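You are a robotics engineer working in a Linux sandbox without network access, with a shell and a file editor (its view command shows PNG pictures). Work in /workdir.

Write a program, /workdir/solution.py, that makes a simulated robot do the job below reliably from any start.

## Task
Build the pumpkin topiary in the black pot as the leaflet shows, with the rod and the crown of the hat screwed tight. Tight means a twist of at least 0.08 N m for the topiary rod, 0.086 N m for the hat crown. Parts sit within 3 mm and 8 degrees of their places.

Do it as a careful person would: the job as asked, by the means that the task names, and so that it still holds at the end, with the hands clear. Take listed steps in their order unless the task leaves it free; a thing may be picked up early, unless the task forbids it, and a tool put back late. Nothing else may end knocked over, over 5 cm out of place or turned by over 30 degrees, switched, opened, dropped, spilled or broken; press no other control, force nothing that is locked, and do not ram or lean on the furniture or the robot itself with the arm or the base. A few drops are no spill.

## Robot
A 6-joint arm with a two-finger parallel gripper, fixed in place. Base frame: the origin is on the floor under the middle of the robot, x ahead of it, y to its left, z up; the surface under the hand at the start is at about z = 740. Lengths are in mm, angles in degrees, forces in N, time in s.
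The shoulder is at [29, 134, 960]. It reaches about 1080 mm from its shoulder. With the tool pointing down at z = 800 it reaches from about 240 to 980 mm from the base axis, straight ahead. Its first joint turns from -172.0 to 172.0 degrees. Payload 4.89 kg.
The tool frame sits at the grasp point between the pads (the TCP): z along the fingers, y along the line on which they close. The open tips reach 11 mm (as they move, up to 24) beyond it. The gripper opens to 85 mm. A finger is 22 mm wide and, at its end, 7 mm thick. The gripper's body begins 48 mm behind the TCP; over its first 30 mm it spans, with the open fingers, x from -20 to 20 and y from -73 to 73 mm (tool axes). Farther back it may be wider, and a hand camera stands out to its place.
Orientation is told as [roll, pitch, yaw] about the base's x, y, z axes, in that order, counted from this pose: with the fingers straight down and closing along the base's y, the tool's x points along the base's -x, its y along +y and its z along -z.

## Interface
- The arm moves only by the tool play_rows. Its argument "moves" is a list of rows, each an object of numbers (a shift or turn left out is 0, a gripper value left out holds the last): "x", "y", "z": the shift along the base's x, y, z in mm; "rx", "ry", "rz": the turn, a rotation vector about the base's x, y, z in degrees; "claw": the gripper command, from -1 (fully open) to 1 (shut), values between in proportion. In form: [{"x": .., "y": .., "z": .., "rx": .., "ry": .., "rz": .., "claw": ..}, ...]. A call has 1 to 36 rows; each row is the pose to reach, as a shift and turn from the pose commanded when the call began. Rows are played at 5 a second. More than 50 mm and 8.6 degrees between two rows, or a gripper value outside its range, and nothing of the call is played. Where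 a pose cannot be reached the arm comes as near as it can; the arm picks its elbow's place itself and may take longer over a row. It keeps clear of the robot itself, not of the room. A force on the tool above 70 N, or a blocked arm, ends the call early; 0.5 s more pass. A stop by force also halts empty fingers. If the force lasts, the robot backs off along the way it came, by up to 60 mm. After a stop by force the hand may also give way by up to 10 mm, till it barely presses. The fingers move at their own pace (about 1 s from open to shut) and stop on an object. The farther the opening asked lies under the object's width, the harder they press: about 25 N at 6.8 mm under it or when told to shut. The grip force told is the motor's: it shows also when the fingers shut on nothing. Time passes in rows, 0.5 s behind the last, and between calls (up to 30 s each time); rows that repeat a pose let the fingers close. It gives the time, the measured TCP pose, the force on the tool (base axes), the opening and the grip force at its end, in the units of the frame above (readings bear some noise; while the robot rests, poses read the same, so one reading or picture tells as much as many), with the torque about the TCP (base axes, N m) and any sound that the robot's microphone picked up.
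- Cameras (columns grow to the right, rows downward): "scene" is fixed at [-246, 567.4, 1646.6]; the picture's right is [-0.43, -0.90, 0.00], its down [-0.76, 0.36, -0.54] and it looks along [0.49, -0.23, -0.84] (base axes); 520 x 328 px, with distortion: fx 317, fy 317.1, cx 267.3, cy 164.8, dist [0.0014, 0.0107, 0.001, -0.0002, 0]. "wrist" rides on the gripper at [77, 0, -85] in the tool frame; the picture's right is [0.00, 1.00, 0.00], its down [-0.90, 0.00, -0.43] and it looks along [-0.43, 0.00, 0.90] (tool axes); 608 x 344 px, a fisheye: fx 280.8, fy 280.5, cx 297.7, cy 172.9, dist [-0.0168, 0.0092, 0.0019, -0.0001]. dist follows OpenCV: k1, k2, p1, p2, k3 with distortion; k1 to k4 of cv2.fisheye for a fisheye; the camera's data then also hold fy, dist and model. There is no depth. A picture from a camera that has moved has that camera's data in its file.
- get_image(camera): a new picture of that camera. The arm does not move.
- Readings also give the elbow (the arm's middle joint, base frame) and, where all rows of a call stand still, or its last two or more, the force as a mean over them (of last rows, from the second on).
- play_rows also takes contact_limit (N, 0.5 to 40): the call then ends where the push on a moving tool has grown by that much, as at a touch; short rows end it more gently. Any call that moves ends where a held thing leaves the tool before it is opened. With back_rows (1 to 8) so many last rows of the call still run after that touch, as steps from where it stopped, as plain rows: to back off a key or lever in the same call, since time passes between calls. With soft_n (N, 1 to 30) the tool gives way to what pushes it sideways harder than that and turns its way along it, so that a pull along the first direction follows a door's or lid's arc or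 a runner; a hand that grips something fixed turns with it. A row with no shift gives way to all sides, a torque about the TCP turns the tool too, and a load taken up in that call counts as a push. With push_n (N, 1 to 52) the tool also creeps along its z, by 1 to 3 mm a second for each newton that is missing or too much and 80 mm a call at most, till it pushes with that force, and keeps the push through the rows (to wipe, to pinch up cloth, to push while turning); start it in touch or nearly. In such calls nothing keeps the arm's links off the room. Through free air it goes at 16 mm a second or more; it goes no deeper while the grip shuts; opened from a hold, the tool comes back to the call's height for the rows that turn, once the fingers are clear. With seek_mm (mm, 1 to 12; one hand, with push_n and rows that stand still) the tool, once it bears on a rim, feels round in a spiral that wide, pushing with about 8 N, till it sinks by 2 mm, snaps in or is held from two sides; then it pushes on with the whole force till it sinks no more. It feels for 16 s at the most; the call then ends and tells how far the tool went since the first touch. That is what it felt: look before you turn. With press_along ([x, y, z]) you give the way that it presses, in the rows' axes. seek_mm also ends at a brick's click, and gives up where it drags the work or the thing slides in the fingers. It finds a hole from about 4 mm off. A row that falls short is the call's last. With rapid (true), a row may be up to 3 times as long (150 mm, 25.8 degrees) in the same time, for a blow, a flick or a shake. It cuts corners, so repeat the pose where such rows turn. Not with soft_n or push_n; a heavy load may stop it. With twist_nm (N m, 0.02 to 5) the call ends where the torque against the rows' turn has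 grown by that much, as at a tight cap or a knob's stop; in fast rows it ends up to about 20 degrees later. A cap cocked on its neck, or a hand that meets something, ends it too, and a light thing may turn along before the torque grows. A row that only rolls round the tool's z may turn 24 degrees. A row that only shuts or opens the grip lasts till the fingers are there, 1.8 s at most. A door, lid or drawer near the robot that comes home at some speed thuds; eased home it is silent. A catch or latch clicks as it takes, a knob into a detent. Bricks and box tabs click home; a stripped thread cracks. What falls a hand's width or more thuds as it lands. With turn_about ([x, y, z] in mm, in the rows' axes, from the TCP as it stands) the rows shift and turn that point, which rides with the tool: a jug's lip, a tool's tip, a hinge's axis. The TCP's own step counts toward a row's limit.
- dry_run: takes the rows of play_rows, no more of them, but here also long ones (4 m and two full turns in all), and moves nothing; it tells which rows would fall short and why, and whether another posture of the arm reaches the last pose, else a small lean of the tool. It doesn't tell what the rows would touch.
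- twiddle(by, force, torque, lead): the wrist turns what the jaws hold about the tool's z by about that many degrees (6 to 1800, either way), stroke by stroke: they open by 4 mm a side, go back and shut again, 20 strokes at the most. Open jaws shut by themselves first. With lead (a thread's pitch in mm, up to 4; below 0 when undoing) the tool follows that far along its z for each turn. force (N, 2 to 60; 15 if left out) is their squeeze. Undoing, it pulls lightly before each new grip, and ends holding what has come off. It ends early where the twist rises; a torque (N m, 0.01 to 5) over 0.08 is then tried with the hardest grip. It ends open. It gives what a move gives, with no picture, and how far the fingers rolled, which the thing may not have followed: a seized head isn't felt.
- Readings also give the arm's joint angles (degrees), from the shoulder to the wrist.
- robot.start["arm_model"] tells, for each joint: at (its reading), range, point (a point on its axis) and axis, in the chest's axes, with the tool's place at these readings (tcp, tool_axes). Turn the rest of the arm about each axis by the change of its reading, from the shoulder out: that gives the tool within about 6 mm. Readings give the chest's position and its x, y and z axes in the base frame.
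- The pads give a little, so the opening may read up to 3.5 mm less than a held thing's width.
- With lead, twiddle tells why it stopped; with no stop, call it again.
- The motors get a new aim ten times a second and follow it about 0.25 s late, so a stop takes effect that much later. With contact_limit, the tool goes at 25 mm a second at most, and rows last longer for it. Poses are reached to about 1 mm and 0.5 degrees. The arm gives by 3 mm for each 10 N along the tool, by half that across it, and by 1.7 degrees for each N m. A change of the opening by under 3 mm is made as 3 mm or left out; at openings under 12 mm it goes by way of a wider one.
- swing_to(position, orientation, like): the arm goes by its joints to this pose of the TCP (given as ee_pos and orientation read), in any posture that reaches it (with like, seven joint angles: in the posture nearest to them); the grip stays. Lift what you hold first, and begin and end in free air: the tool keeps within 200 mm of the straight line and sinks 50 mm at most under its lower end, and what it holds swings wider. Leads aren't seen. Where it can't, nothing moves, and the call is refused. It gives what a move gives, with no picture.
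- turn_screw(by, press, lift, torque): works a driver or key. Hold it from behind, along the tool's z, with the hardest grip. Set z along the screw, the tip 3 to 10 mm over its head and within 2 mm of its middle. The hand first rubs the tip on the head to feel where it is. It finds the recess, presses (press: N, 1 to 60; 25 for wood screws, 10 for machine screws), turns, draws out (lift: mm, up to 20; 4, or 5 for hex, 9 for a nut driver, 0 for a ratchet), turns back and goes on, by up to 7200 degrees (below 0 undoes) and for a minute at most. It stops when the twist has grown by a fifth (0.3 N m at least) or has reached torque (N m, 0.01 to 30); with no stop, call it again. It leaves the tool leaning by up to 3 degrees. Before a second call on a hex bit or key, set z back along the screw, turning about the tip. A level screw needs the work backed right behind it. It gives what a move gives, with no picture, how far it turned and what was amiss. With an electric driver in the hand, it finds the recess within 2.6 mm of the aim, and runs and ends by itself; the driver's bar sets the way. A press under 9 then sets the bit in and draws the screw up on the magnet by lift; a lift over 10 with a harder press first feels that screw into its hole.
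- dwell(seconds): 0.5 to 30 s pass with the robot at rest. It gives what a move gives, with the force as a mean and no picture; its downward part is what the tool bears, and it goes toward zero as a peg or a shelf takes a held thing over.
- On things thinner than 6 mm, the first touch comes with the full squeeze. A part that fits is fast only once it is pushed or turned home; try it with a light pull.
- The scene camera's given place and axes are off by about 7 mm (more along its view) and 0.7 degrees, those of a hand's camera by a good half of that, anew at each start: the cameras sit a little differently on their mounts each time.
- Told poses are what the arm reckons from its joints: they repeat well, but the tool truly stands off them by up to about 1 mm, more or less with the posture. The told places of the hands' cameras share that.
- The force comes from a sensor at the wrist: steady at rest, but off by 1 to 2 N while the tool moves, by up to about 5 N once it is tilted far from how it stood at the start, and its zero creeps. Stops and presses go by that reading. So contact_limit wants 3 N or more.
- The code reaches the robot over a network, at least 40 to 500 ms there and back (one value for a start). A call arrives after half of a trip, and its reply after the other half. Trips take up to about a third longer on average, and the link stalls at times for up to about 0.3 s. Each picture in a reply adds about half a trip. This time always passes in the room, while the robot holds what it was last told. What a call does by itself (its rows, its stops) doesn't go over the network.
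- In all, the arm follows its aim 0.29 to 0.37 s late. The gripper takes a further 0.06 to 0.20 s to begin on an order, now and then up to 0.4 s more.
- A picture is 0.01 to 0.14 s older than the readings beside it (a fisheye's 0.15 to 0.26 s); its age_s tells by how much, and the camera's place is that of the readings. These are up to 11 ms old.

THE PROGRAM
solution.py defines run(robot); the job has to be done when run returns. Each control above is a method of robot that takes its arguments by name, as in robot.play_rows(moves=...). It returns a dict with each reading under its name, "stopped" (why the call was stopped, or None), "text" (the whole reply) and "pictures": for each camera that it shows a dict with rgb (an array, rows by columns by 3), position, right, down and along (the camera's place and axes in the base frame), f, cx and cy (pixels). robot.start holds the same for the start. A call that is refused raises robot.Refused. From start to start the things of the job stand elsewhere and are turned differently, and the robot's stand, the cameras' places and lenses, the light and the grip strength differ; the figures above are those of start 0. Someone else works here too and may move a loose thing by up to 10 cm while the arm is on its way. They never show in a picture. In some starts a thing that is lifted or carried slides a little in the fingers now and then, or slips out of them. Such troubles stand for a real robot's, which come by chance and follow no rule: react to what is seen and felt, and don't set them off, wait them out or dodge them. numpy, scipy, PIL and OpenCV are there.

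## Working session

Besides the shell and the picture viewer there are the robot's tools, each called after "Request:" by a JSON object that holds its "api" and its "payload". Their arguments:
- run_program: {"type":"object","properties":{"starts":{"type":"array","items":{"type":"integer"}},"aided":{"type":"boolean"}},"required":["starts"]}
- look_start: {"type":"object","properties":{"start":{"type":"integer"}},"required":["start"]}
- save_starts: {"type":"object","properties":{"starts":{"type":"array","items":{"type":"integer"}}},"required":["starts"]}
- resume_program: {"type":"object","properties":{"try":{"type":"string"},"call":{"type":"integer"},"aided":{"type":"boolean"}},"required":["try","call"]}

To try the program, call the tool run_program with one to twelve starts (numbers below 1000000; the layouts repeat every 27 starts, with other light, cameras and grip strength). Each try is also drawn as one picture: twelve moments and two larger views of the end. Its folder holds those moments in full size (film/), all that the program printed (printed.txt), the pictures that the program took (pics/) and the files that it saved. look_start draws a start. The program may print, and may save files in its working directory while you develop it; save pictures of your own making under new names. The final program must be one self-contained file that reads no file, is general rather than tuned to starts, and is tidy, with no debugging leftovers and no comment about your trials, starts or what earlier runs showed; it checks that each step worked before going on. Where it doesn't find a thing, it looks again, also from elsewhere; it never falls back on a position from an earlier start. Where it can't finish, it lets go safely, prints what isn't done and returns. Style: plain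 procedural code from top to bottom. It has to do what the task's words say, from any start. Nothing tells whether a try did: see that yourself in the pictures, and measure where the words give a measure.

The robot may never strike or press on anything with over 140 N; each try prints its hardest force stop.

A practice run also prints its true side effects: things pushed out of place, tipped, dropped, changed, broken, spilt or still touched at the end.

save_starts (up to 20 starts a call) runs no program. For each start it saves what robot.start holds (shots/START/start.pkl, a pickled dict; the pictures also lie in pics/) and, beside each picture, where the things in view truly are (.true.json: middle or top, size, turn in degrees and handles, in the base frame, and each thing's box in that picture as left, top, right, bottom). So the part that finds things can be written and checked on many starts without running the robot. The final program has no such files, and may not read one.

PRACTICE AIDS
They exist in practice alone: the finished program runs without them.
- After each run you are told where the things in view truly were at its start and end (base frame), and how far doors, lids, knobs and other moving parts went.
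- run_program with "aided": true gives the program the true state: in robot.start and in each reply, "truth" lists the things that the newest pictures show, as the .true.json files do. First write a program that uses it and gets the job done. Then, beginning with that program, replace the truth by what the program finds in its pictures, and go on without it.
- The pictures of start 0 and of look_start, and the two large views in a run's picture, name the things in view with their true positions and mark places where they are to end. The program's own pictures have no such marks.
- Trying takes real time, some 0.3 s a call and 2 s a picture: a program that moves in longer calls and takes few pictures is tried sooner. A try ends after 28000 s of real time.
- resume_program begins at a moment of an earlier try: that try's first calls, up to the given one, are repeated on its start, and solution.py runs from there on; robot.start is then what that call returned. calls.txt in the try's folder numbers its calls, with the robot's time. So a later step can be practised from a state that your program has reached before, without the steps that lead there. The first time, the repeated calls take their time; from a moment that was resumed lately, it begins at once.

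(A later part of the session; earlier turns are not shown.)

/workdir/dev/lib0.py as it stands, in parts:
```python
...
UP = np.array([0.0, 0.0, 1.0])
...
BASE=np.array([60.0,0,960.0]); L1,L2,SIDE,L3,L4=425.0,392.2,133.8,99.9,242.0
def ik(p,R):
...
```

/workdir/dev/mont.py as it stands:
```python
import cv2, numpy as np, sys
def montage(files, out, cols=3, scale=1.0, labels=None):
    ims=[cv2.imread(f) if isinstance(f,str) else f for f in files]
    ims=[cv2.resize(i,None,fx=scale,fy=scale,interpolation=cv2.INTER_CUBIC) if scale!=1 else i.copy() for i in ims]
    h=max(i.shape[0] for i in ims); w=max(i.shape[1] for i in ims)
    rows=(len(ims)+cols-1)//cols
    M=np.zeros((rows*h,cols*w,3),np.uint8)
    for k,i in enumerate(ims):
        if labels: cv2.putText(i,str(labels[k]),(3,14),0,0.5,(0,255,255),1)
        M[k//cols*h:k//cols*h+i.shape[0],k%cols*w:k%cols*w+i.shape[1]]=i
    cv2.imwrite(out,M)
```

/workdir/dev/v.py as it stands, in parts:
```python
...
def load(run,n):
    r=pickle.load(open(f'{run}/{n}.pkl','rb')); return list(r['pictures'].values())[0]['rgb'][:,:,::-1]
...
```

Request:
{"api": "run_program", "payload": {"starts": [0,1,2,3,4,6], "aided": true}}

```text
start 0: the program ran to its end; ended at 19 s after 35 calls; force stops 0; side effects: none; picture: runs/013_start0/film.png
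truly, at the start (base frame, mm): topiary pot middle [356.0, 412.0, 780.0], turned -150.0 degrees; leaf collar middle [244.0, 654.0, 753.0], turned -70.0 degrees; large bored pumpkin middle [13.0, 546.0, 775.0], turned -150.0 degrees; spacer bead middle [19.0, 633.0, 749.0], turned -40.0 degrees; medium bored pumpkin middle [177.0, 520.0, 772.0], turned 122.0 degrees; spacer bead middle [191.0, 407.0, 749.0], turned -22.0 degrees; small bored pumpkin middle [493.0, 200.0, 783.0], turned -45.0 degrees; hat brim middle [156.0, 718.0, 754.0], turned -144.0 degrees; candy corn pick middle [582.0, 65.0, 751.0], turned -66.0 degrees; candy corn pick middle [358.0, 49.0, 751.0], turned -29.0 degrees; topiary rod middle [617.0, 190.0, 841.0], turned -45.0 degrees; hat crown middle [433.0, 139.0, 795.0], turned -45.0 degrees; topiary fittings board middle [525.0, 167.0, 753.0], turned -45.0 degrees
truly, at the end (base frame, mm): topiary pot middle [356.0, 412.0, 780.0], turned -150.0 degrees; leaf collar middle [244.0, 654.0, 753.0], turned -70.0 degrees; large bored pumpkin middle [13.0, 546.0, 775.0], turned -150.0 degrees; spacer bead middle [19.0, 633.0, 749.0], turned -40.0 degrees; medium bored pumpkin middle [177.0, 520.0, 772.0], turned 122.0 degrees; spacer bead middle [191.0, 407.0, 749.0], turned -22.0 degrees; small bored pumpkin middle [493.0, 200.0, 783.0], turned -45.0 degrees; hat brim middle [156.0, 718.0, 754.0], turned -144.0 degrees; candy corn pick middle [582.0, 65.0, 751.0], turned -66.0 degrees; candy corn pick middle [358.0, 49.0, 751.0], turned -29.0 degrees; topiary rod middle [617.0, 190.0, 841.0], turned -45.0 degrees; hat crown middle [433.0, 139.0, 795.0], turned -45.0 degrees; topiary parts board middle [141.0, 552.0, 746.0], turned -45.0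 degrees

start 1: the program ran to its end; ended at 17 s after 35 calls; force stops 0; side effects: none; picture: runs/013_start1/film.png
truly, at the start (base frame, mm): topiary pot middle [278.0, 390.0, 780.0], turned 107.0 degrees; leaf collar middle [283.0, 675.0, 754.0], turned -31.0 degrees; large bored pumpkin middle [30.0, 710.0, 763.0], turned 113.0 degrees; spacer bead middle [-13.0, 650.0, 749.0], turned -104.0 degrees; medium bored pumpkin middle [44.0, 473.0, 766.0], turned -39.0 degrees; spacer bead middle [155.0, 517.0, 761.0], turned -135.0 degrees; small bored pumpkin middle [485.0, 266.0, 783.0], turned -33.0 degrees; hat brim middle [135.0, 800.0, 744.0], turned -68.0 degrees; candy corn pick middle [620.0, 169.0, 751.0], turned 165.0 degrees; candy corn pick middle [392.0, 250.0, 751.0], turned -47.0 degrees; topiary rod middle [609.0, 282.0, 841.0], turned -33.0 degrees; hat crown middle [439.0, 195.0, 795.0], turned -33.0 degrees; topiary fittings board middle [523.0, 241.0, 753.0], turned -33.0 degrees
truly, at the end (base frame, mm): topiary pot middle [278.0, 390.0, 780.0], turned 107.0 degrees; leaf collar middle [283.0, 675.0, 754.0], turned -31.0 degrees; large bored pumpkin middle [30.0, 710.0, 763.0], turned 113.0 degrees; spacer bead middle [-13.0, 650.0, 749.0], turned -104.0 degrees; medium bored pumpkin middle [44.0, 473.0, 766.0], turned -39.0 degrees; spacer bead middle [155.0, 517.0, 761.0], turned -135.0 degrees; small bored pumpkin middle [485.0, 266.0, 783.0], turned -33.0 degrees; hat brim middle [135.0, 800.0, 744.0], turned -68.0 degrees; candy corn pick middle [620.0, 169.0, 751.0], turned 165.0 degrees; candy corn pick middle [392.0, 250.0, 751.0], turned -47.0 degrees; topiary rod middle [609.0, 282.0, 841.0],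 turned -33.0 degrees; hat crown middle [439.0, 195.0, 795.0], turned -33.0 degrees

start 2: the program ran to its end; ended at 17 s after 11 calls; force stops 0; side effects: none; picture: runs/013_start2/film.png
truly, at the start (base frame, mm): topiary pot middle [426.0, 427.0, 780.0], turned -165.0 degrees; leaf collar middle [381.0, 653.0, 753.0], turned 146.0 degrees; large bored pumpkin middle [204.0, 628.0, 775.0], turned 143.0 degrees; spacer bead middle [175.0, 706.0, 761.0], turned 152.0 degrees; medium bored pumpkin middle [91.0, 495.0, 766.0], turned 124.0 degrees; spacer bead middle [330.0, 576.0, 754.0], turned -139.0 degrees; small bored pumpkin middle [576.0, 285.0, 783.0], turned -46.0 degrees; hat brim middle [203.0, 805.0, 744.0], turned 73.0 degrees; candy corn pick middle [738.0, 220.0, 751.0], turned 147.0 degrees; candy corn pick middle [529.0, 332.0, 751.0], turned 125.0 degrees; topiary rod middle [700.0, 272.0, 841.0], turned -46.0 degrees; hat crown middle [515.0, 226.0, 795.0], turned -46.0 degrees; topiary parts board middle [212.0, 623.0, 746.0], turned -45.0 degrees; topiary leaflet middle [650.0, 660.0, 873.0], turned -51.0 degrees
truly, at the end (base frame, mm): topiary pot middle [426.0, 427.0, 780.0], turned -165.0 degrees; leaf collar middle [381.0, 653.0, 753.0], turned 146.0 degrees; large bored pumpkin middle [204.0, 628.0, 775.0], turned 143.0 degrees; spacer bead middle [175.0, 706.0, 761.0], turned 152.0 degrees; medium bored pumpkin middle [91.0, 495.0, 766.0], turned 124.0 degrees; spacer bead middle [330.0, 576.0, 754.0], turned -139.0 degrees; small bored pumpkin middle [576.0, 285.0, 783.0], turned -46.0 degrees; hat brim middle [203.0, 805.0, 744.0], turned 73.0 degrees; candy corn pick middle [738.0, 220.0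, 751.0], turned 147.0 degrees; candy corn pick middle [529.0, 332.0, 751.0], turned 125.0 degrees; topiary rod middle [700.0, 272.0, 841.0], turned -46.0 degrees; hat crown middle [515.0, 226.0, 795.0], turned -46.0 degrees; topiary parts board middle [212.0, 623.0, 746.0], turned -45.0 degrees

start 3: the program ran to its end; ended at 16 s after 11 calls; force stops 0; side effects: none; picture: runs/013_start3/film.png
truly, at the start (base frame, mm): topiary pot middle [494.0, 149.0, 780.0], turned -61.0 degrees; leaf collar middle [580.0, 354.0, 757.0], turned -14.0 degrees; large bored pumpkin middle [548.0, 534.0, 763.0], turned 87.0 degrees; spacer bead middle [447.0, 476.0, 761.0], turned 146.0 degrees; medium bored pumpkin middle [371.0, 315.0, 772.0], turned 143.0 degrees; spacer bead middle [562.0, 275.0, 749.0], turned 79.0 degrees; small bored pumpkin middle [504.0, -100.0, 783.0], turned -93.0 degrees; hat brim middle [494.0, 371.0, 757.0], turned -154.0 degrees; candy corn pick middle [541.0, -333.0, 752.0], turned 154.0 degrees; candy corn pick middle [418.0, -195.0, 776.0], turned -93.0 degrees; topiary rod middle [578.0, -200.0, 841.0], turned -93.0 degrees; hat crown middle [419.0, -95.0, 795.0], turned -93.0 degrees; topiary parts board middle [490.0, 390.0, 746.0], turned -90.0 degrees; topiary leaflet middle [806.0, 141.0, 873.0], turned -79.0 degrees
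truly, at the end (base frame, mm): topiary pot middle [494.0, 149.0, 780.0], turned -61.0 degrees; leaf collar middle [580.0, 354.0, 757.0], turned -14.0 degrees; large bored pumpkin middle [548.0, 534.0, 763.0], turned 87.0 degrees; spacer bead middle [447.0, 476.0, 761.0], turned 146.0 degrees; medium bored pumpkin middle [371.0, 315.0, 772.0], turned 143.0 degrees; spacer bead middle [562.0, 275.0, 749.0], turned 79.0 degrees; small bored pumpkin middle [504.0, -100.0, 783.0], turned -93.0 degrees; hat brim middle [494.0, 371.0, 757.0], turned -154.0 degrees; candy corn pick middle [541.0, -333.0, 752.0], turned 154.0 degrees; candy corn pick middle [418.0, -195.0, 776.0], turned -93.0 degrees; topiary rod middle [578.0, -200.0, 841.0], turned -93.0 degrees; hat crown middle [419.0, -95.0, 795.0], turned -93.0 degrees; topiary parts board middle [490.0, 390.0, 746.0], turned -90.0 degrees

start 4: the program ran to its end; ended at 17 s after 11 calls; force stops 0; side effects: none; picture: runs/013_start4/film.png
truly, at the start (base frame, mm): topiary pot middle [399.0, 502.0, 780.0], turned -141.0 degrees; leaf collar middle [336.0, 770.0, 753.0], turned -56.0 degrees; large bored pumpkin middle [256.0, 717.0, 775.0], turned 124.0 degrees; spacer bead middle [118.0, 698.0, 761.0], turned -98.0 degrees; medium bored pumpkin middle [195.0, 513.0, 763.0], turned -66.0 degrees; spacer bead middle [81.0, 627.0, 754.0], turned -122.0 degrees; small bored pumpkin middle [571.0, 340.0, 783.0], turned -45.0 degrees; hat brim middle [247.0, 848.0, 755.0], turned -108.0 degrees; candy corn pick middle [750.0, 284.0, 751.0], turned -74.0 degrees; candy corn pick middle [503.0, 133.0, 751.0], turned -68.0 degrees; topiary rod middle [695.0, 328.0, 841.0], turned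 -45.0 degrees; hat crown middle [510.0, 280.0, 795.0], turned -45.0 degrees; topiary parts board middle [212.0, 694.0, 746.0], turned -45.0 degrees
truly, at the end (base frame, mm): topiary pot middle [399.0, 502.0, 780.0], turned -141.0 degrees; leaf collar middle [336.0, 770.0, 753.0], turned -56.0 degrees; large bored pumpkin middle [256.0, 717.0, 775.0], turned 124.0 degrees; spacer bead middle [118.0, 698.0, 761.0], turned -98.0 degrees; medium bored pumpkin middle [195.0, 513.0, 763.0], turned -66.0 degrees; spacer bead middle [81.0, 627.0, 754.0], turned -122.0 degrees; small bored pumpkin middle [571.0, 340.0, 783.0], turned -45.0 degrees; hat brim middle [247.0, 848.0, 755.0], turned -108.0 degrees; candy corn pick middle [750.0, 284.0, 751.0], turned -74.0 degrees; candy corn pick middle [503.0, 133.0, 751.0], turned -68.0 degrees; topiary rod middle [695.0, 328.0, 841.0], turned -45.0 degrees; hat crown middle [510.0, 280.0, 795.0], turned -45.0 degrees

start 6: the program ran to its end; ended at 18 s after 11 calls; force stops 0; side effects: none; picture: runs/013_start6/film.png
truly, at the start (base frame, mm): topiary pot middle [528.0, 466.0, 780.0], turned 118.0 degrees; leaf collar middle [444.0, 649.0, 756.0], turned 50.0 degrees; large bored pumpkin middle [264.0, 633.0, 775.0], turned 20.0 degrees; spacer bead middle [194.0, 660.0, 749.0], turned 127.0 degrees; medium bored pumpkin middle [245.0, 442.0, 766.0], turned -79.0 degrees; spacer bead middle [380.0, 482.0, 754.0], turned -133.0 degrees; small bored pumpkin middle [674.0, 225.0, 783.0], turned -34.0 degrees; hat brim middle [149.0, 594.0, 751.0], turned -67.0 degrees; candy corn pick middle [830.0, 152.0, 751.0], turned -5.0 degrees; candy corn pick middle [712.0, 103.0, 776.0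], turned -34.0 degrees; topiary rod middle [798.0, 238.0, 841.0], turned -34.0 degrees; hat crown middle [626.0, 155.0, 795.0], turned -34.0 degrees; topiary parts board middle [318.0, 587.0, 746.0], turned -45.0 degrees; topiary fittings board middle [712.0, 199.0, 753.0], turned -34.0 degrees
truly, at the end (base frame, mm): topiary pot middle [528.0, 466.0, 780.0], turned 118.0 degrees; leaf collar middle [444.0, 649.0, 756.0], turned 50.0 degrees; large bored pumpkin middle [264.0, 633.0, 775.0], turned 20.0 degrees; spacer bead middle [194.0, 660.0, 749.0], turned 127.0 degrees; medium bored pumpkin middle [245.0, 442.0, 766.0], turned -79.0 degrees; spacer bead middle [380.0, 482.0, 754.0], turned -133.0 degrees; small bored pumpkin middle [674.0, 225.0, 783.0], turned -34.0 degrees; hat brim middle [149.0, 594.0, 751.0], turned -67.0 degrees; candy corn pick middle [830.0, 152.0, 751.0], turned -5.0 degrees; candy corn pick middle [712.0, 103.0, 776.0], turned -34.0 degrees; topiary rod middle [798.0, 238.0, 841.0], turned -34.0 degrees; hat crown middle [626.0, 155.0, 795.0], turned -34.0 degrees
```

```bash
cd /workdir; python3 - <<'E'
import sys,pickle,re,glob; sys.path.insert(0,'dev')
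from lib0 import *
for f in sorted(glob.glob('runs/013_*/dry.pkl')):
  print(f)
  for z,az,poses,r in pickle.load(open(f,'rb')):
    m=re.search(r'short: row (\d+)',r['text'])
    if m:
        k=int(m.group(1))-1; p,R=poses[k]; q=np.radians(ik(p,R)); e=np.array([math.cos(q[0]),math.sin(q[0]),0]); n=np.array([-e[1],e[0],0])
        E=BASE+425*(e*math.sin(q[1])+UP*math.cos(q[1]))+134*n
        print((z,az,560-10*(k-4),np.degrees(q[:3]).astype(int).tolist(),E.astype(int).tolist()),end=' ')
E
```

```text
runs/013_start0/dry.pkl
(1000, 60, 350, [37, -20, 127], [-141, 14, 1357]) (1000, 70, 370, [48, -17, 125], [-124, -7, 1365]) (1000, 80, 370, [58, -17, 125], [-120, -39, 1365]) (1000, 90, 370, [68, -17, 125], [-110, -70, 1365]) (1000, 100, 390, [79, -14, 123], [-90, -78, 1372]) (1000, 110, 410, [90, -10, 121], [-72, -82, 1377]) (1000, 120, 430, [101, -7, 118], [-59, -84, 1381]) (1100, 60, 370, [38, -20, 112], [-138, 12, 1358]) (1100, 70, 390, [49, -17, 110], [-123, -9, 1366]) (1100, 80, 390, [59, -17, 110], [-118, -41, 1366]) (1100, 90, 390, [69, -17, 110], [-108, -71, 1366]) (1100, 100, 410, [80, -14, 108], [-88, -81, 1372]) (1100, 110, 430, [91, -11, 106], [-71, -86, 1377]) (1100, 120, 460, [103, -6, 102], [-59, -78, 1382]) runs/013_start1/dry.pkl
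(1000, 60, 350, [37, -20, 127], [-141, 14, 1357]) (1000, 70, 370, [48, -17, 125], [-124, -7, 1365]) (1000, 80, 370, [58, -17, 125], [-120, -39, 1365]) (1000, 90, 370, [68, -17, 125], [-110, -70, 1365]) (1000, 100, 390, [79, -14, 123], [-90, -78, 1372]) (1000, 110, 410, [90, -10, 121], [-72, -82, 1377]) (1000, 120, 430, [101, -7, 118], [-59, -84, 1381]) (1100, 60, 370, [38, -20, 112], [-138, 12, 1358]) (1100, 70, 390, [49, -17, 110], [-123, -9, 1366]) (1100, 80, 390, [59, -17, 110], [-118, -41, 1366]) (1100, 90, 390, [69, -17, 110], [-108, -71, 1366]) (1100, 100, 410, [80, -14, 108], [-88, -81, 1372]) (1100, 110, 430, [91, -11, 106], [-71, -86, 1377]) (1100, 120, 460, [103, -6, 102], [-59, -78, 1382]) 
```

```bash
cd /workdir; python3 - <<'E'
import sys,pickle,glob; sys.path.insert(0,'dev')
import numpy as np,cv2
from mont import montage
ims=[]
for s,k in ((1,4),(2,4),(6,4),(3,2)):
    V=pickle.load(open(f'runs/013_start{s}/survey.pkl','rb')); im=V[k]['pictures']['wrist']['rgb'].astype('f4')
    b=cv2.GaussianBlur(im,(0,0),1.0)+4; L=np.log(b)
    a=L[...,0]-L[...,1]; y=(L[...,0]+L[...,1])/2-L[...,2]
    ma=np.median(a[60:200,200:400]); my=np.median(y[60:200,200:400]); print(ma,my)
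    ims+=[im[:,:,::-1].astype('u1'),cv2.applyColorMap(np.clip((a-ma)*900+100,0,255).astype('u1'),cv2.COLORMAP_TURBO),cv2.applyColorMap(np.clip((y-my)*500+100,0,255).astype('u1'),cv2.COLORMAP_TURBO)]
montage(ims,'dev/m1.png',3)
E
```

```text
0.1788516 0.37167954
0.13181615 0.33181882
0.08308172 0.26068068
0.04798031 0.11063266
```

View /workdir/dev/m1.png

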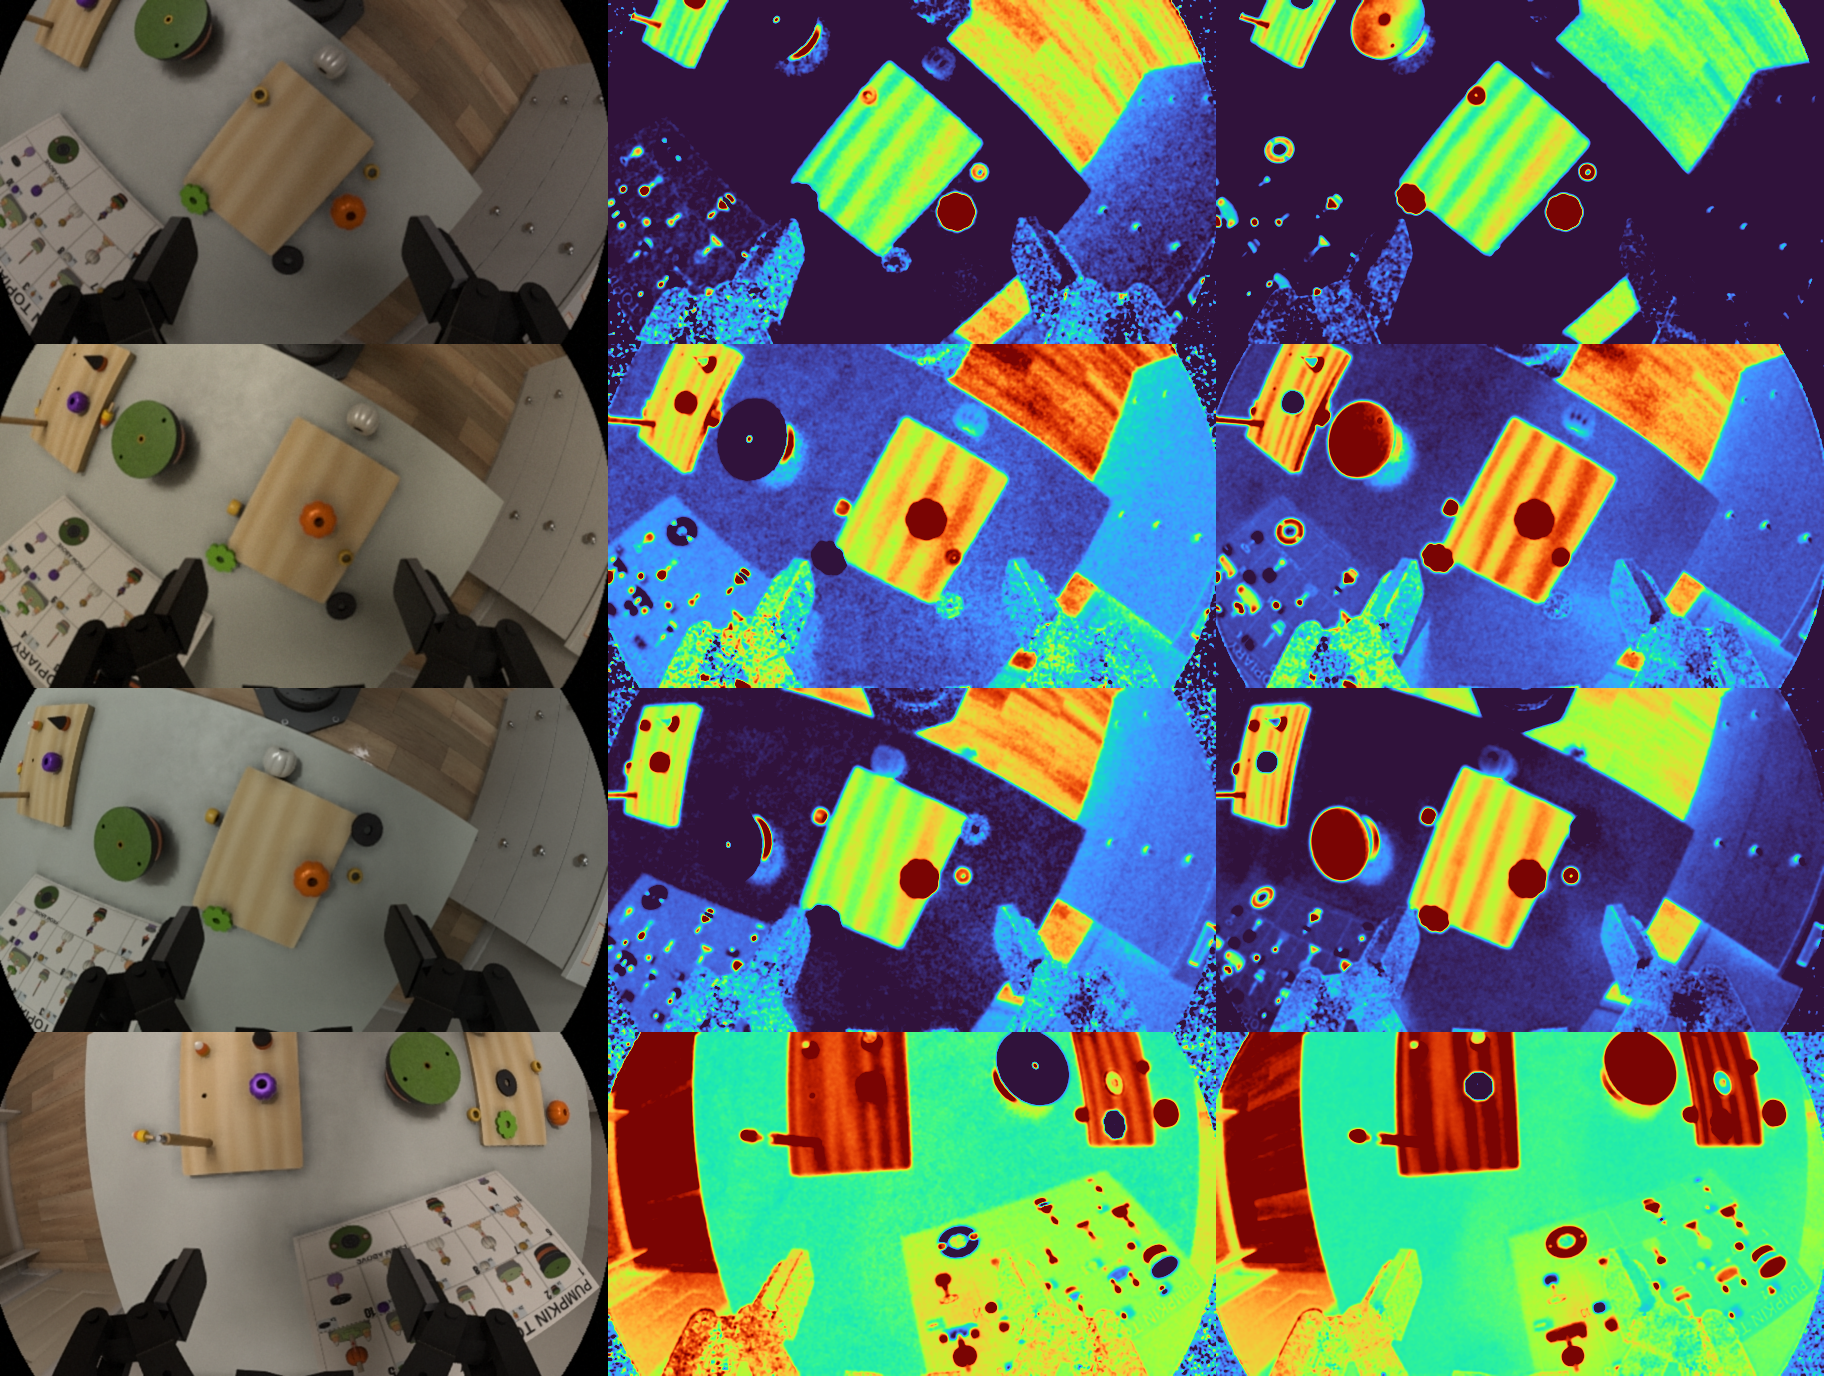

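```bash
cd /workdir; cat > dev/p1_motion.py <<'E'
"""Build the pumpkin topiary in the black pot, in the order of the leaflet.

Lengths are in mm, angles in degrees and forces in N, all in the base frame.
"""
import math

import cv2
import numpy as np
from scipy.optimize import least_squares
from scipy.spatial.transform import Rotation

UP = np.array([0.0, 0.0, 1.0])
HAND_DOWN = np.diag([-1.0, 1.0, -1.0])

# The arm: shoulder height on the first axis, link lengths, sideways offset of the wrist.
ARM_BASE = np.array([60.0, 0.0, 960.0])
UPPER_ARM, FOREARM, WRIST_SIDE, WRIST_LINK, HAND_LENGTH = 425.0, 392.2, 133.8, 99.9, 242.0
CAMERA_AT = np.array([77.0, 0.0, -85.0])
CAMERA_AXES = np.array([[0.0, -0.903, -0.430], [1.0, 0.0, 0.0], [0.0, -0.430, 0.903]])
FULL_OPEN = 85.0

# The parts: radius and length along their own axis.
SIZE = {'pot': (61.0, 80.0), 'rod': (7.0, 194.0), 'pick': (11.5, 60.0), 'crown': (16.0, 58.0),
        'collar': (28.0, 10.0), 'large': (30.0, 46.0), 'medium': (26.0, 40.0),
        'small': (22.0, 34.0), 'bead': (13.5, 18.0), 'brim': (28.5, 9.0)}
BOARD_HALF = np.array([99.5, 129.5])
LEAFLET_HALF, LEAFLET_HEIGHT, LEAFLET_SLOPE = np.array([210.0, 97.0]), 265.0, 62.0

state = {}      # the robot, its last readings, the camera's calibration, the fixed furniture
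things = {}     # name -> {'kind', 'pos' (middle), 'axis'} of every part as last seen


class Trouble(Exception):
    """A step did not work as planned."""


# ---------------------------------------------------------------- geometry

def unit(v):
    return np.asarray(v, float) / np.linalg.norm(v)


def turn(vector):
    return Rotation.from_rotvec(vector, degrees=True).as_matrix()


def turn_between(a, b):
    return Rotation.from_matrix(b @ a.T).as_rotvec(degrees=True)


def heading(angle):
    return np.array([math.cos(math.radians(angle)), math.sin(math.radians(angle)), 0.0])


def bearing(v):
    return math.degrees(math.atan2(v[1], v[0]))


def tilt_of(axis):
    return math.degrees(math.acos(np.clip(axis[2], -1, 1)))


def hand(yaw, lean=0.0):
    """Tool axes with the jaws level; a lean below zero puts the camera on the low side."""
    ahead, side = heading(yaw), heading(yaw + 90)
    c, s = math.cos(math.radians(lean)), math.sin(math.radians(lean))
    return np.column_stack([-ahead * c + UP * s, side, -ahead * s - UP * c])


# ---------------------------------------------------------------- arm model

def joints_for(p, R):
    """The six joint angles of the elbow-up posture, or None if out of reach."""
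    z = R[:, 2]
    wrist = p - HAND_LENGTH * z - ARM_BASE
    radius = math.hypot(wrist[0], wrist[1])
    if radius < WRIST_SIDE + 20:
        return None
    q1 = bearing(wrist) - math.degrees(math.asin(WRIST_SIDE / radius))
    ahead, side = heading(q1), heading(q1 + 90)
    link = np.cross(z, side)
    sine = np.linalg.norm(link)
    if sine < 0.05:
        return None
    link /= sine
    u, v = (wrist - WRIST_LINK * link) @ ahead, wrist[2] - WRIST_LINK * link[2]
    bend = (u * u + v * v - UPPER_ARM ** 2 - FOREARM ** 2) / (2 * UPPER_ARM * FOREARM)
    if abs(bend) > 1:
        return None
    q3 = math.acos(bend)
    q2 = math.atan2(u, v) - math.atan2(FOREARM * math.sin(q3), UPPER_ARM + FOREARM * bend)
    q4 = (math.degrees(q2 + q3 - math.atan2(link @ ahead, link[2])) + 170) % 360 - 80
    q5, q6 = math.atan2(sine, z @ side), math.atan2(R[:, 1] @ link, -R[:, 0] @ link)
    return np.array([q1, math.degrees(q2), math.degrees(q3), q4, math.degrees(q5), math.degrees(q6)])


def arm_at(q):
    """The tool's pose at these joint angles, and balls (x, y, z, radius) round wrist and forearm."""
    q2, q3, q4, q5, q6 = np.radians(q[1:])
    ahead, side = heading(q[0]), heading(q[0] + 90)
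    upper, fore, link = (ahead * math.sin(a) + UP * math.cos(a)
                         for a in (q2, q2 + q3, q2 + q3 - q4 + math.pi / 2))
    end = ARM_BASE + UPPER_ARM * upper + FOREARM * fore
    corner = end + WRIST_SIDE * side
    wrist = corner + WRIST_LINK * link
    z = side * math.cos(q5) + np.cross(side, link) * math.sin(q5)
    x = -link * math.cos(q6) - np.cross(z, link) * math.sin(q6)
    centres = [wrist, wrist - 30 * z, corner, corner - 30 * link, end + 67 * side, end, end - 20 * side,
               end - 70 * fore, end - 140 * fore, end - 210 * fore]
    return wrist + HAND_LENGTH * z, np.column_stack([x, np.cross(z, x), z]), np.c_[centres, np.full(10, 62.0)]


def posture_ok(q):
    """Within the joints' ranges, away from singular postures, the elbow clear of the stand."""
    return (q is not None and abs(q[0]) < 160 and max(-16, -15 + (q[0] - 65) / 3) < q[1] < 105
            and 14 < q[2] < 154 and -60 < q[3] < 262 and 18 < q[4] < 162 and abs(q[5]) < 168)


def tip_reach(width):
    """How far the finger tips stand beyond the TCP at this opening."""
    return 11 + 0.93 * (math.sqrt(57.15 ** 2 - (37.6 - (FULL_OPEN - width) / 2) ** 2) - 43.0)


def hand_balls(width):
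    """Balls (x, y, z, radius) that cover the hand, in tool axes; those far back hold a margin."""
    tip, balls = tip_reach(width), []
    for s in (-1, 1):
        for x in (-11, 0, 11):
            balls += [(x, s * (width / 2 + y), tip - z, 0) for y in (0, 7) for z in (0, 8)]
            balls += [(x * 0.65, s * (width / 2 + 4), tip - z, 5) for z in (18, 28)]
        balls += [(0, s * (width / 2 + 11), tip - 44, 16), (0, s * (width / 4 + 40), -48, 20),
                  (0, s * 56, -74, 22), (0, s * 20, -72, 24), (-52, s * 14, -90, 8)]
    balls += [(0, 0, z, 46) for z in (-122, -160, -198)]
    return np.array(balls + [(-38, 0, -107, 25), (83, 0, -103, 24), (55, 0, -118, 16)], float)


# ---------------------------------------------------------------- free space

def in_frame(points, place):
    """Level coordinates of points in the frame (x, y, yaw) of a board or of the leaflet."""
    return (points[..., :2] - place[:2]) @ np.column_stack([heading(place[2])[:2], heading(place[2] + 90)[:2]])


def outside(a, b):
    """Signed distance from a corner, given the signed distances from its two faces."""
    return np.hypot(np.maximum(a, 0), np.maximum(b, 0)) + np.minimum(np.maximum(a, b), 0)


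def distance(points, skip=()):
    """Distance of points from the nearest known thing but the skipped ones."""
    height = points[..., 2] - state['table']
    gap = height.copy()
    for board in state['boards'].values():
        gap = np.minimum(gap, outside((np.abs(in_frame(points, board)) - BOARD_HALF).max(-1) - 1, height - board[3]))
    if state['leaflet'] is not None:
        local, slope = in_frame(points, state['leaflet']), math.radians(LEAFLET_SLOPE)
        face = height * math.cos(slope) - (local[..., 1] + LEAFLET_HALF[1]) * math.sin(slope)
        sides = np.maximum(np.abs(local[..., 0]) - LEAFLET_HALF[0], np.abs(local[..., 1]) - LEAFLET_HALF[1])
        gap = np.minimum(gap, np.maximum(outside(sides, height - LEAFLET_HEIGHT), face) - 10)
    for name, thing in things.items():
        if name not in skip:
            radius, length = SIZE[thing['kind']]
            offset = points - thing['pos']
            along = offset @ thing['axis']
            across = np.sqrt(np.maximum((offset * offset).sum(-1) - along * along, 0))
            gap = np.minimum(gap, outside(across - radius, np.abs(along) - length / 2) - 1.5)
    return gap


def load_balls(load):
    """Balls that cover a held part, in tool axes."""
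    radius, length = SIZE[load['kind']]
    if length < 2 * radius:
        spokes = np.linalg.svd(load['axis'][None])[2][1:]
        centres = [load['pos'] + (radius - length / 2) * heading(a)[:2] @ spokes for a in range(0, 360, 45)]
        return np.c_[centres, np.full(8, length / 2)]
    steps = np.linspace(radius - length / 2, length / 2 - radius, math.ceil(length / 20))
    return np.c_[load['pos'] + steps[:, None] * load['axis'], np.full(len(steps), radius)]


def clearances(poses, width, load=None, skip=()):
    """For each pose the least gap between the arm, with its load, and the room; -inf if unreachable."""
    balls = hand_balls(width) if load is None else np.vstack([hand_balls(width), load_balls(load)])
    gaps = np.full(len(poses), -np.inf)
    reached, bodies = [], []
    for i, (p, R) in enumerate(poses):
        q = joints_for(p, R)
        if posture_ok(q):
            reached.append(i)
            bodies.append(np.vstack([np.c_[p + balls[:, :3] @ R.T, balls[:, 3]], arm_at(q)[2]]))
    if reached:
        bodies = np.array(bodies)
        gaps[reached] = (distance(bodies[..., :3], skip) - bodies[..., 3]).min(1)
    return gaps


def support_under(point):
    """Height of the table or board under a point."""
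    tops = [b[3] for b in state['boards'].values() if (np.abs(in_frame(point, b)) < BOARD_HALF).all()]
    return state['table'] + max(tops, default=0.0)


# ---------------------------------------------------------------- moving

def take_readings(reply):
    state['reply'] = reply
    state['p'] = np.array(reply['ee_pos'], float)
    state['R'] = Rotation.from_euler('xyz', reply['orientation'], degrees=True).as_matrix() @ HAND_DOWN
    state['width'] = reply['grip_width']
    state['aim'] = (state['p'], state['R'])
    return reply


def rows_for(poses):
    p0, R0 = state['aim']
    return [dict(zip(('x', 'y', 'z', 'rx', 'ry', 'rz'), np.r_[p - p0, turn_between(R0, R)].tolist()),
                 claw=state['claw']) for p, R in poses]


def play(poses, **limits):
    """Play the poses as rows. Returns True if a touch or twist limit ended them early."""
    for first in range(0, len(poses), 22):
        part = poses[first:first + 22]
        start = state['aim'][0]
        reply = take_readings(state['robot'].play_rows(moves=rows_for(part), **limits))
        p, R = part[-1]
        if reply['stopped']:
            if limits and 'as was asked' in reply['stopped']:
                if 'contact_limit' in limits and np.linalg.norm(p - start) > 0.1:
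                    line = unit(p - start)
                    state['aim'] = (start + line * ((state['p'] - start) @ line), R)
                return True
            raise Trouble(reply['stopped'])
        if 'out of reach' in reply['text']:
            raise Trouble('the arm fell short of a pose')
        if 'push_n' not in limits:
            blend = 0.4 if np.linalg.norm(state['p'] - p) < 4 else 1.0
            state['aim'] = (p + blend * (state['p'] - p), turn(blend * turn_between(R, state['R'])) @ R)
    return False


def line(start, end, step=35.0):
    shift, swing = end[0] - start[0], turn_between(start[1], end[1])
    count = max(1, math.ceil(np.linalg.norm(shift) / step), math.ceil(np.linalg.norm(swing) / 7))
    return [(start[0] + shift * f, turn(swing * f) @ start[1]) for f in np.arange(1, count + 1) / count]


def go(p, R=None, step=20.0, settle=1, **limits):
    """Move along a straight line."""
    end = (np.asarray(p, float), state['aim'][1] if R is None else R)
    return play(line(state['aim'], end, step) + [end] * settle, **limits)


def shift(offset, **options):
    return go(state['aim'][0] + offset, **options)


def set_jaws(width):
    state['claw'] = float(np.clip(1 - 2 * width / FULL_OPEN, -1, 1))
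    play([state['aim']] * 3)


def arc(start, end):
    """Poses from start to end that turn the joints evenly, at an evenly changing height."""
    qa, qb = joints_for(*start), joints_for(*end)
    if qa is None or qb is None:
        return None
    count = max(1, math.ceil(np.abs(qb - qa).max() / 6.5), math.ceil(np.linalg.norm(end[0] - start[0]) / 30))
    while True:
        poses = [start]
        for f in np.arange(1, count + 1) / count:
            p, R, _ = arm_at(qa + f * (qb - qa))
            poses.append((np.r_[p[:2], start[0][2] + f * (end[0][2] - start[0][2])], R))
        if all(np.linalg.norm(b[0] - a[0]) < 42 and np.linalg.norm(turn_between(a[1], b[1])) < 7.8
               for a, b in zip(poses, poses[1:])):
            return poses[1:]
        count += 1 + count // 5


def raised(pose, height, drawn_in):
    """The pose lifted to a height and, if asked, drawn to a radius that is easy for the arm."""
    p = np.r_[pose[0][:2], max(height, pose[0][2])]
    if drawn_in:
        spoke = (p - ARM_BASE) * [1, 1, 0]
        p += unit(spoke) * np.clip(np.linalg.norm(spoke), 560, 700) - spoke
    return p, pose[1]


def route(start, end, width, load):
    """The lowest clear way between two poses, or None."""
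    slack = np.minimum(clearances([start, end], width, load), 3.0) - 0.5
    for drawn_in in (False, True):
        for rise in (0, 110, 170, 230, 290, 340, 390):
            a, b = (raised(pose, state['table'] + rise, drawn_in) for pose in (start, end))
            across = arc(a, b)
            if across is None:
                continue
            up, down = line(start, a, 25), line(b, end, 25)
            gaps = np.split(clearances(up + across + down, width, load), [len(up), len(up) + len(across)])
            reach = np.array([min(np.linalg.norm(p - start[0]), np.linalg.norm(p - end[0])) for p, _ in across])
            if ((gaps[0] >= slack[0]).all() and (gaps[2] >= slack[1]).all()
                    and (gaps[1] >= np.minimum(slack.min() + reach / 4, 22)).all()):
                return up + across + down
    return None


def travel(p, R):
    """Take the hand, with whatever it holds, to a pose in free air."""
    poses = route(state['aim'], (p, R), state['width'], state['load'])
    if poses is None:
        raise Trouble('no clear way for the arm')
    play(poses + [(p, R)] * 2)


def effort(p, R):
    """A measure of how far the joints have to turn to reach a pose."""
    return np.abs(joints_for(p, R) - joints_for(*state['aim'])) @ [1.0, 1.0, 1.0, 0.6, 0.6, 0.3]


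# ---------------------------------------------------------------- viewpoints

def open_sight(u, v):
    """Whether pixels of the wrist camera show the room rather than the open fingers or the lens's rim."""
    side = np.abs(u - 300)
    return ((v > 2) & (np.hypot(u - 298, v - 173) < 292)
            & ((v < 198) | ((side < 70) & (v < 315)) | ((side > 130) & (v < 198 + (side - 130) * 0.75))))


def viewpoints(target, count, skip=(), avoid=()):
    """Clear poses from which the wrist camera sees a point from well spread directions."""
    options = []
    for slant, reach, cost in ((34, 235, 0), (24, 290, 25), (18, 380, 50)):
        for around in range(0, 360, 20):
            eye = target + reach * (heading(around) * math.sin(math.radians(slant)) + UP * math.cos(math.radians(slant)))
            sight = target + np.linspace(0.12, 1, 12)[:, None] * (eye - target)
            if distance(sight, skip).min() < 12:
                continue
            for swing, lean, extra in ((0, 0, 0), (50, 0, 12), (-50, 0, 12), (0, -15, 20), (55, -15, 30), (-55, -15, 30)):
                R = hand(around + 180 + swing, lean)
                x, y, z = (target - eye) @ R @ CAMERA_AXES
                if -0.38 < y / z < (0.3 if swing == 0 and state['load'] is None else -0.02) and abs(x / z) < 0.8:
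                    options.append((eye - R @ CAMERA_AT, R, around, cost + extra))
    gaps = clearances([o[:2] for o in options], state['width'], state['load'])
    options = [o for o, gap in zip(options, gaps) if gap > 14]
    costs = np.array([o[3] + 0.1 * effort(*o[:2]) for o in options])
    chosen, taken = [], list(avoid)
    while options and len(chosen) < count:
        spread = [min([abs((o[2] - a + 180) % 360 - 180) for a in taken] + [120]) for o in options]
        best = options[int(np.argmax(spread - costs))]
        if best[2] in taken:
            break
        chosen.append(best)
        taken.append(best[2])
    sense = 1 if joints_for(*state['aim'])[5] < 0 else -1
    return sorted((o[:3] for o in chosen), key=lambda o: sense * joints_for(*o[:2])[5])
E
cat > dev/collect.py <<'E'

import pickle
KIND={'topiary pot':'pot','leaf collar':'collar','large bored pumpkin':'large','spacer bead':'bead','medium bored pumpkin':'medium','small bored pumpkin':'small','hat brim':'brim','candy corn pick':'pick','topiary rod':'rod','hat crown':'crown'}
def run(robot):
    state.update(robot=robot,claw=-1.0,load=None,table=740.0,boards={},leaflet=None); take_readings(robot.start)
    log=[]
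    def snap(tag):
        r=robot.get_image(camera='wrist'); log.append(dict(tag=tag,pic=r['pictures']['wrist'],truth=r['truth'],p=state['p'],R=state['R'])); return r
    T=list(robot.start['truth']); pot=np.array([t for t in T if 'pot' in t['name']][0]['centre']); az=bearing(pot-ARM_BASE)
    go([state['p'][0],state['p'][1],1100])
    for d in (-50,-25,0,25,50):
        e=(ARM_BASE+heading(az+d)*600+UP*140,hand(az+d,18)); play(arc(state['aim'],e)+[e]*2); T+=snap('survey')['truth']
    seen=[]
    for t in T:
        if (t['name'],t['centre']) in seen: continue
        seen.append((t['name'],t['centre'])); c=np.array(t['centre'])
        if t['name'] in KIND:
            k=KIND[t['name']]; things[k+str(len(seen))]=dict(kind=k,pos=c,axis=UP)
        elif 'board' in t['name']: state['boards'][t['name']]=np.r_[c[:2],t['yaw'],t['size'][2]]
        else: state['leaflet']=np.r_[c[:2],t['yaw']]
    if state['leaflet'] is None:
        e=(ARM_BASE+heading(az)*600+UP*140,hand(az,-12)); play(arc(state['aim'],e)+[e]*2)
        for t in snap('leaf')['truth']:
            if 'leaflet' in t['name']: state['leaflet']=np.r_[t['centre'][:2],t['yaw']]
    try:
      for n,t in sorted(things.items(),key=lambda x:(x[1]['kind']!='pot',bearing(x[1]['pos']-ARM_BASE))):
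        c=t['pos']+UP*{'pot':40,'rod':60}.get(t['kind'],0)
        V=viewpoints(c,4 if t['kind'] in('pot','medium') else 3,skip=(n,))
        if len(V)<3: print(n,len(V))
        for p,R,a in V:
            try: travel(p,R)
            except Trouble as e: print(n,e); continue
            snap(n)
        if t['kind']=='pot':
            for yaw,lean in ((az,40),(az+90,-30),(az-90,-30)):
                R=hand(yaw,lean); p=c-R@CAMERA_AXES[:,2]*190-R@CAMERA_AT
                try: travel(p,R); snap(n)
                except Trouble as e: print(n,e)
    finally:
        pickle.dump(dict(log=log,things=things,boards=state['boards'],leaflet=state['leaflet'],start={k:v for k,v in robot.start.items()}),open('data.pkl','wb'))
E
cat dev/p1_motion.py dev/collect.py > solution.py; python3 - <<'E'
import sys; sys.path.insert(0,'/workdir/dev')
from p1_motion import *
import lib0
print(np.abs(hand(30,-38)-lib0.hand(30,-38)).max())
q=joints_for(np.array([400,300,900.]),hand(70,-38)); print(q,arm_at(q)[0],np.abs(arm_at(q)[1]-hand(70,-38)).max())
E
```

```text
1.6653345369377348e-16
[  5.07486834  -1.55022951 147.65452413 164.42454639  56.1073711
 -59.29930577] [400. 300. 900.] 4.718447854656915e-16
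```

Request:
{"api": "run_program", "payload": {"starts": [0,10], "aided": true}}

```text
start 0: the program ran to its end; ended at 248 s after 116 calls; force stops 0; side effects: none; picture: runs/014_start0/film.png
truly, at the start (base frame, mm): topiary pot middle [356.0, 412.0, 780.0], turned -150.0 degrees; leaf collar middle [244.0, 654.0, 753.0], turned -70.0 degrees; large bored pumpkin middle [13.0, 546.0, 775.0], turned -150.0 degrees; spacer bead middle [19.0, 633.0, 749.0], turned -40.0 degrees; medium bored pumpkin middle [177.0, 520.0, 772.0], turned 122.0 degrees; spacer bead middle [191.0, 407.0, 749.0], turned -22.0 degrees; small bored pumpkin middle [493.0, 200.0, 783.0], turned -45.0 degrees; hat brim middle [156.0, 718.0, 754.0], turned -144.0 degrees; candy corn pick middle [582.0, 65.0, 751.0], turned -66.0 degrees; candy corn pick middle [358.0, 49.0, 751.0], turned -29.0 degrees; topiary rod middle [617.0, 190.0, 841.0], turned -45.0 degrees; hat crown middle [433.0, 139.0, 795.0], turned -45.0 degrees; topiary fittings board middle [525.0, 167.0, 753.0], turned -45.0 degrees
truly, at the end (base frame, mm): topiary pot middle [356.0, 412.0, 780.0], turned -150.0 degrees; leaf collar middle [244.0, 654.0, 753.0], turned -70.0 degrees; large bored pumpkin middle [13.0, 546.0, 775.0], turned -150.0 degrees; spacer bead middle [19.0, 633.0, 749.0], turned -40.0 degrees; medium bored pumpkin middle [177.0, 520.0, 772.0], turned 122.0 degrees; spacer bead middle [191.0, 407.0, 749.0], turned -22.0 degrees; hat brim middle [156.0, 718.0, 754.0], turned -144.0 degrees; candy corn pick middle [358.0, 49.0, 751.0], turned -29.0 degrees; topiary rod middle [617.0, 190.0, 841.0], turned -45.0 degrees; topiary parts board middle [141.0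, 552.0, 746.0], turned -45.0 degrees

start 10: the program ran to its end; ended at 259 s after 120 calls; force stops 0; side effects: none; picture: runs/014_start10/film.png
truly, at the start (base frame, mm): topiary pot middle [428.0, 599.0, 780.0], turned -138.0 degrees; leaf collar middle [349.0, 966.0, 745.0], turned -39.0 degrees; large bored pumpkin middle [108.0, 751.0, 775.0], turned -116.0 degrees; spacer bead middle [71.0, 827.0, 749.0], turned -45.0 degrees; medium bored pumpkin middle [155.0, 626.0, 766.0], turned -86.0 degrees; spacer bead middle [311.0, 756.0, 761.0], turned -69.0 degrees; small bored pumpkin middle [562.0, 415.0, 783.0], turned -45.0 degrees; hat brim middle [150.0, 895.0, 744.0], turned -152.0 degrees; candy corn pick middle [633.0, 344.0, 776.0], turned -45.0 degrees; candy corn pick middle [693.0, 220.0, 751.0], turned 13.0 degrees; topiary rod middle [686.0, 404.0, 841.0], turned -45.0 degrees; hat crown middle [502.0, 355.0, 795.0], turned -45.0 degrees
truly, at the end (base frame, mm): topiary pot middle [428.0, 599.0, 780.0], turned -138.0 degrees; leaf collar middle [349.0, 966.0, 745.0], turned -39.0 degrees; large bored pumpkin middle [108.0, 751.0, 775.0], turned -116.0 degrees; spacer bead middle [71.0, 827.0, 749.0], turned -45.0 degrees; medium bored pumpkin middle [155.0, 626.0, 766.0], turned -86.0 degrees; spacer bead middle [311.0, 756.0, 761.0], turned -69.0 degrees; small bored pumpkin middle [562.0, 415.0, 783.0], turned -45.0 degrees; hat brim middle [150.0, 895.0, 744.0], turned -152.0 degrees; candy corn pick middle [633.0, 344.0, 776.0], turned -45.0 degrees; candy corn pick middle [693.0, 220.0, 751.0], turned 13.0 degrees; topiary rod middle [686.0, 404.0, 841.0], turned -45.0 degrees; hat crown middle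 [502.0, 355.0, 795.0], turned -45.0 degrees; topiary parts board middle [222.0, 782.0, 746.0], turned -45.0 degrees
pot1 the arm fell short of a pose
```

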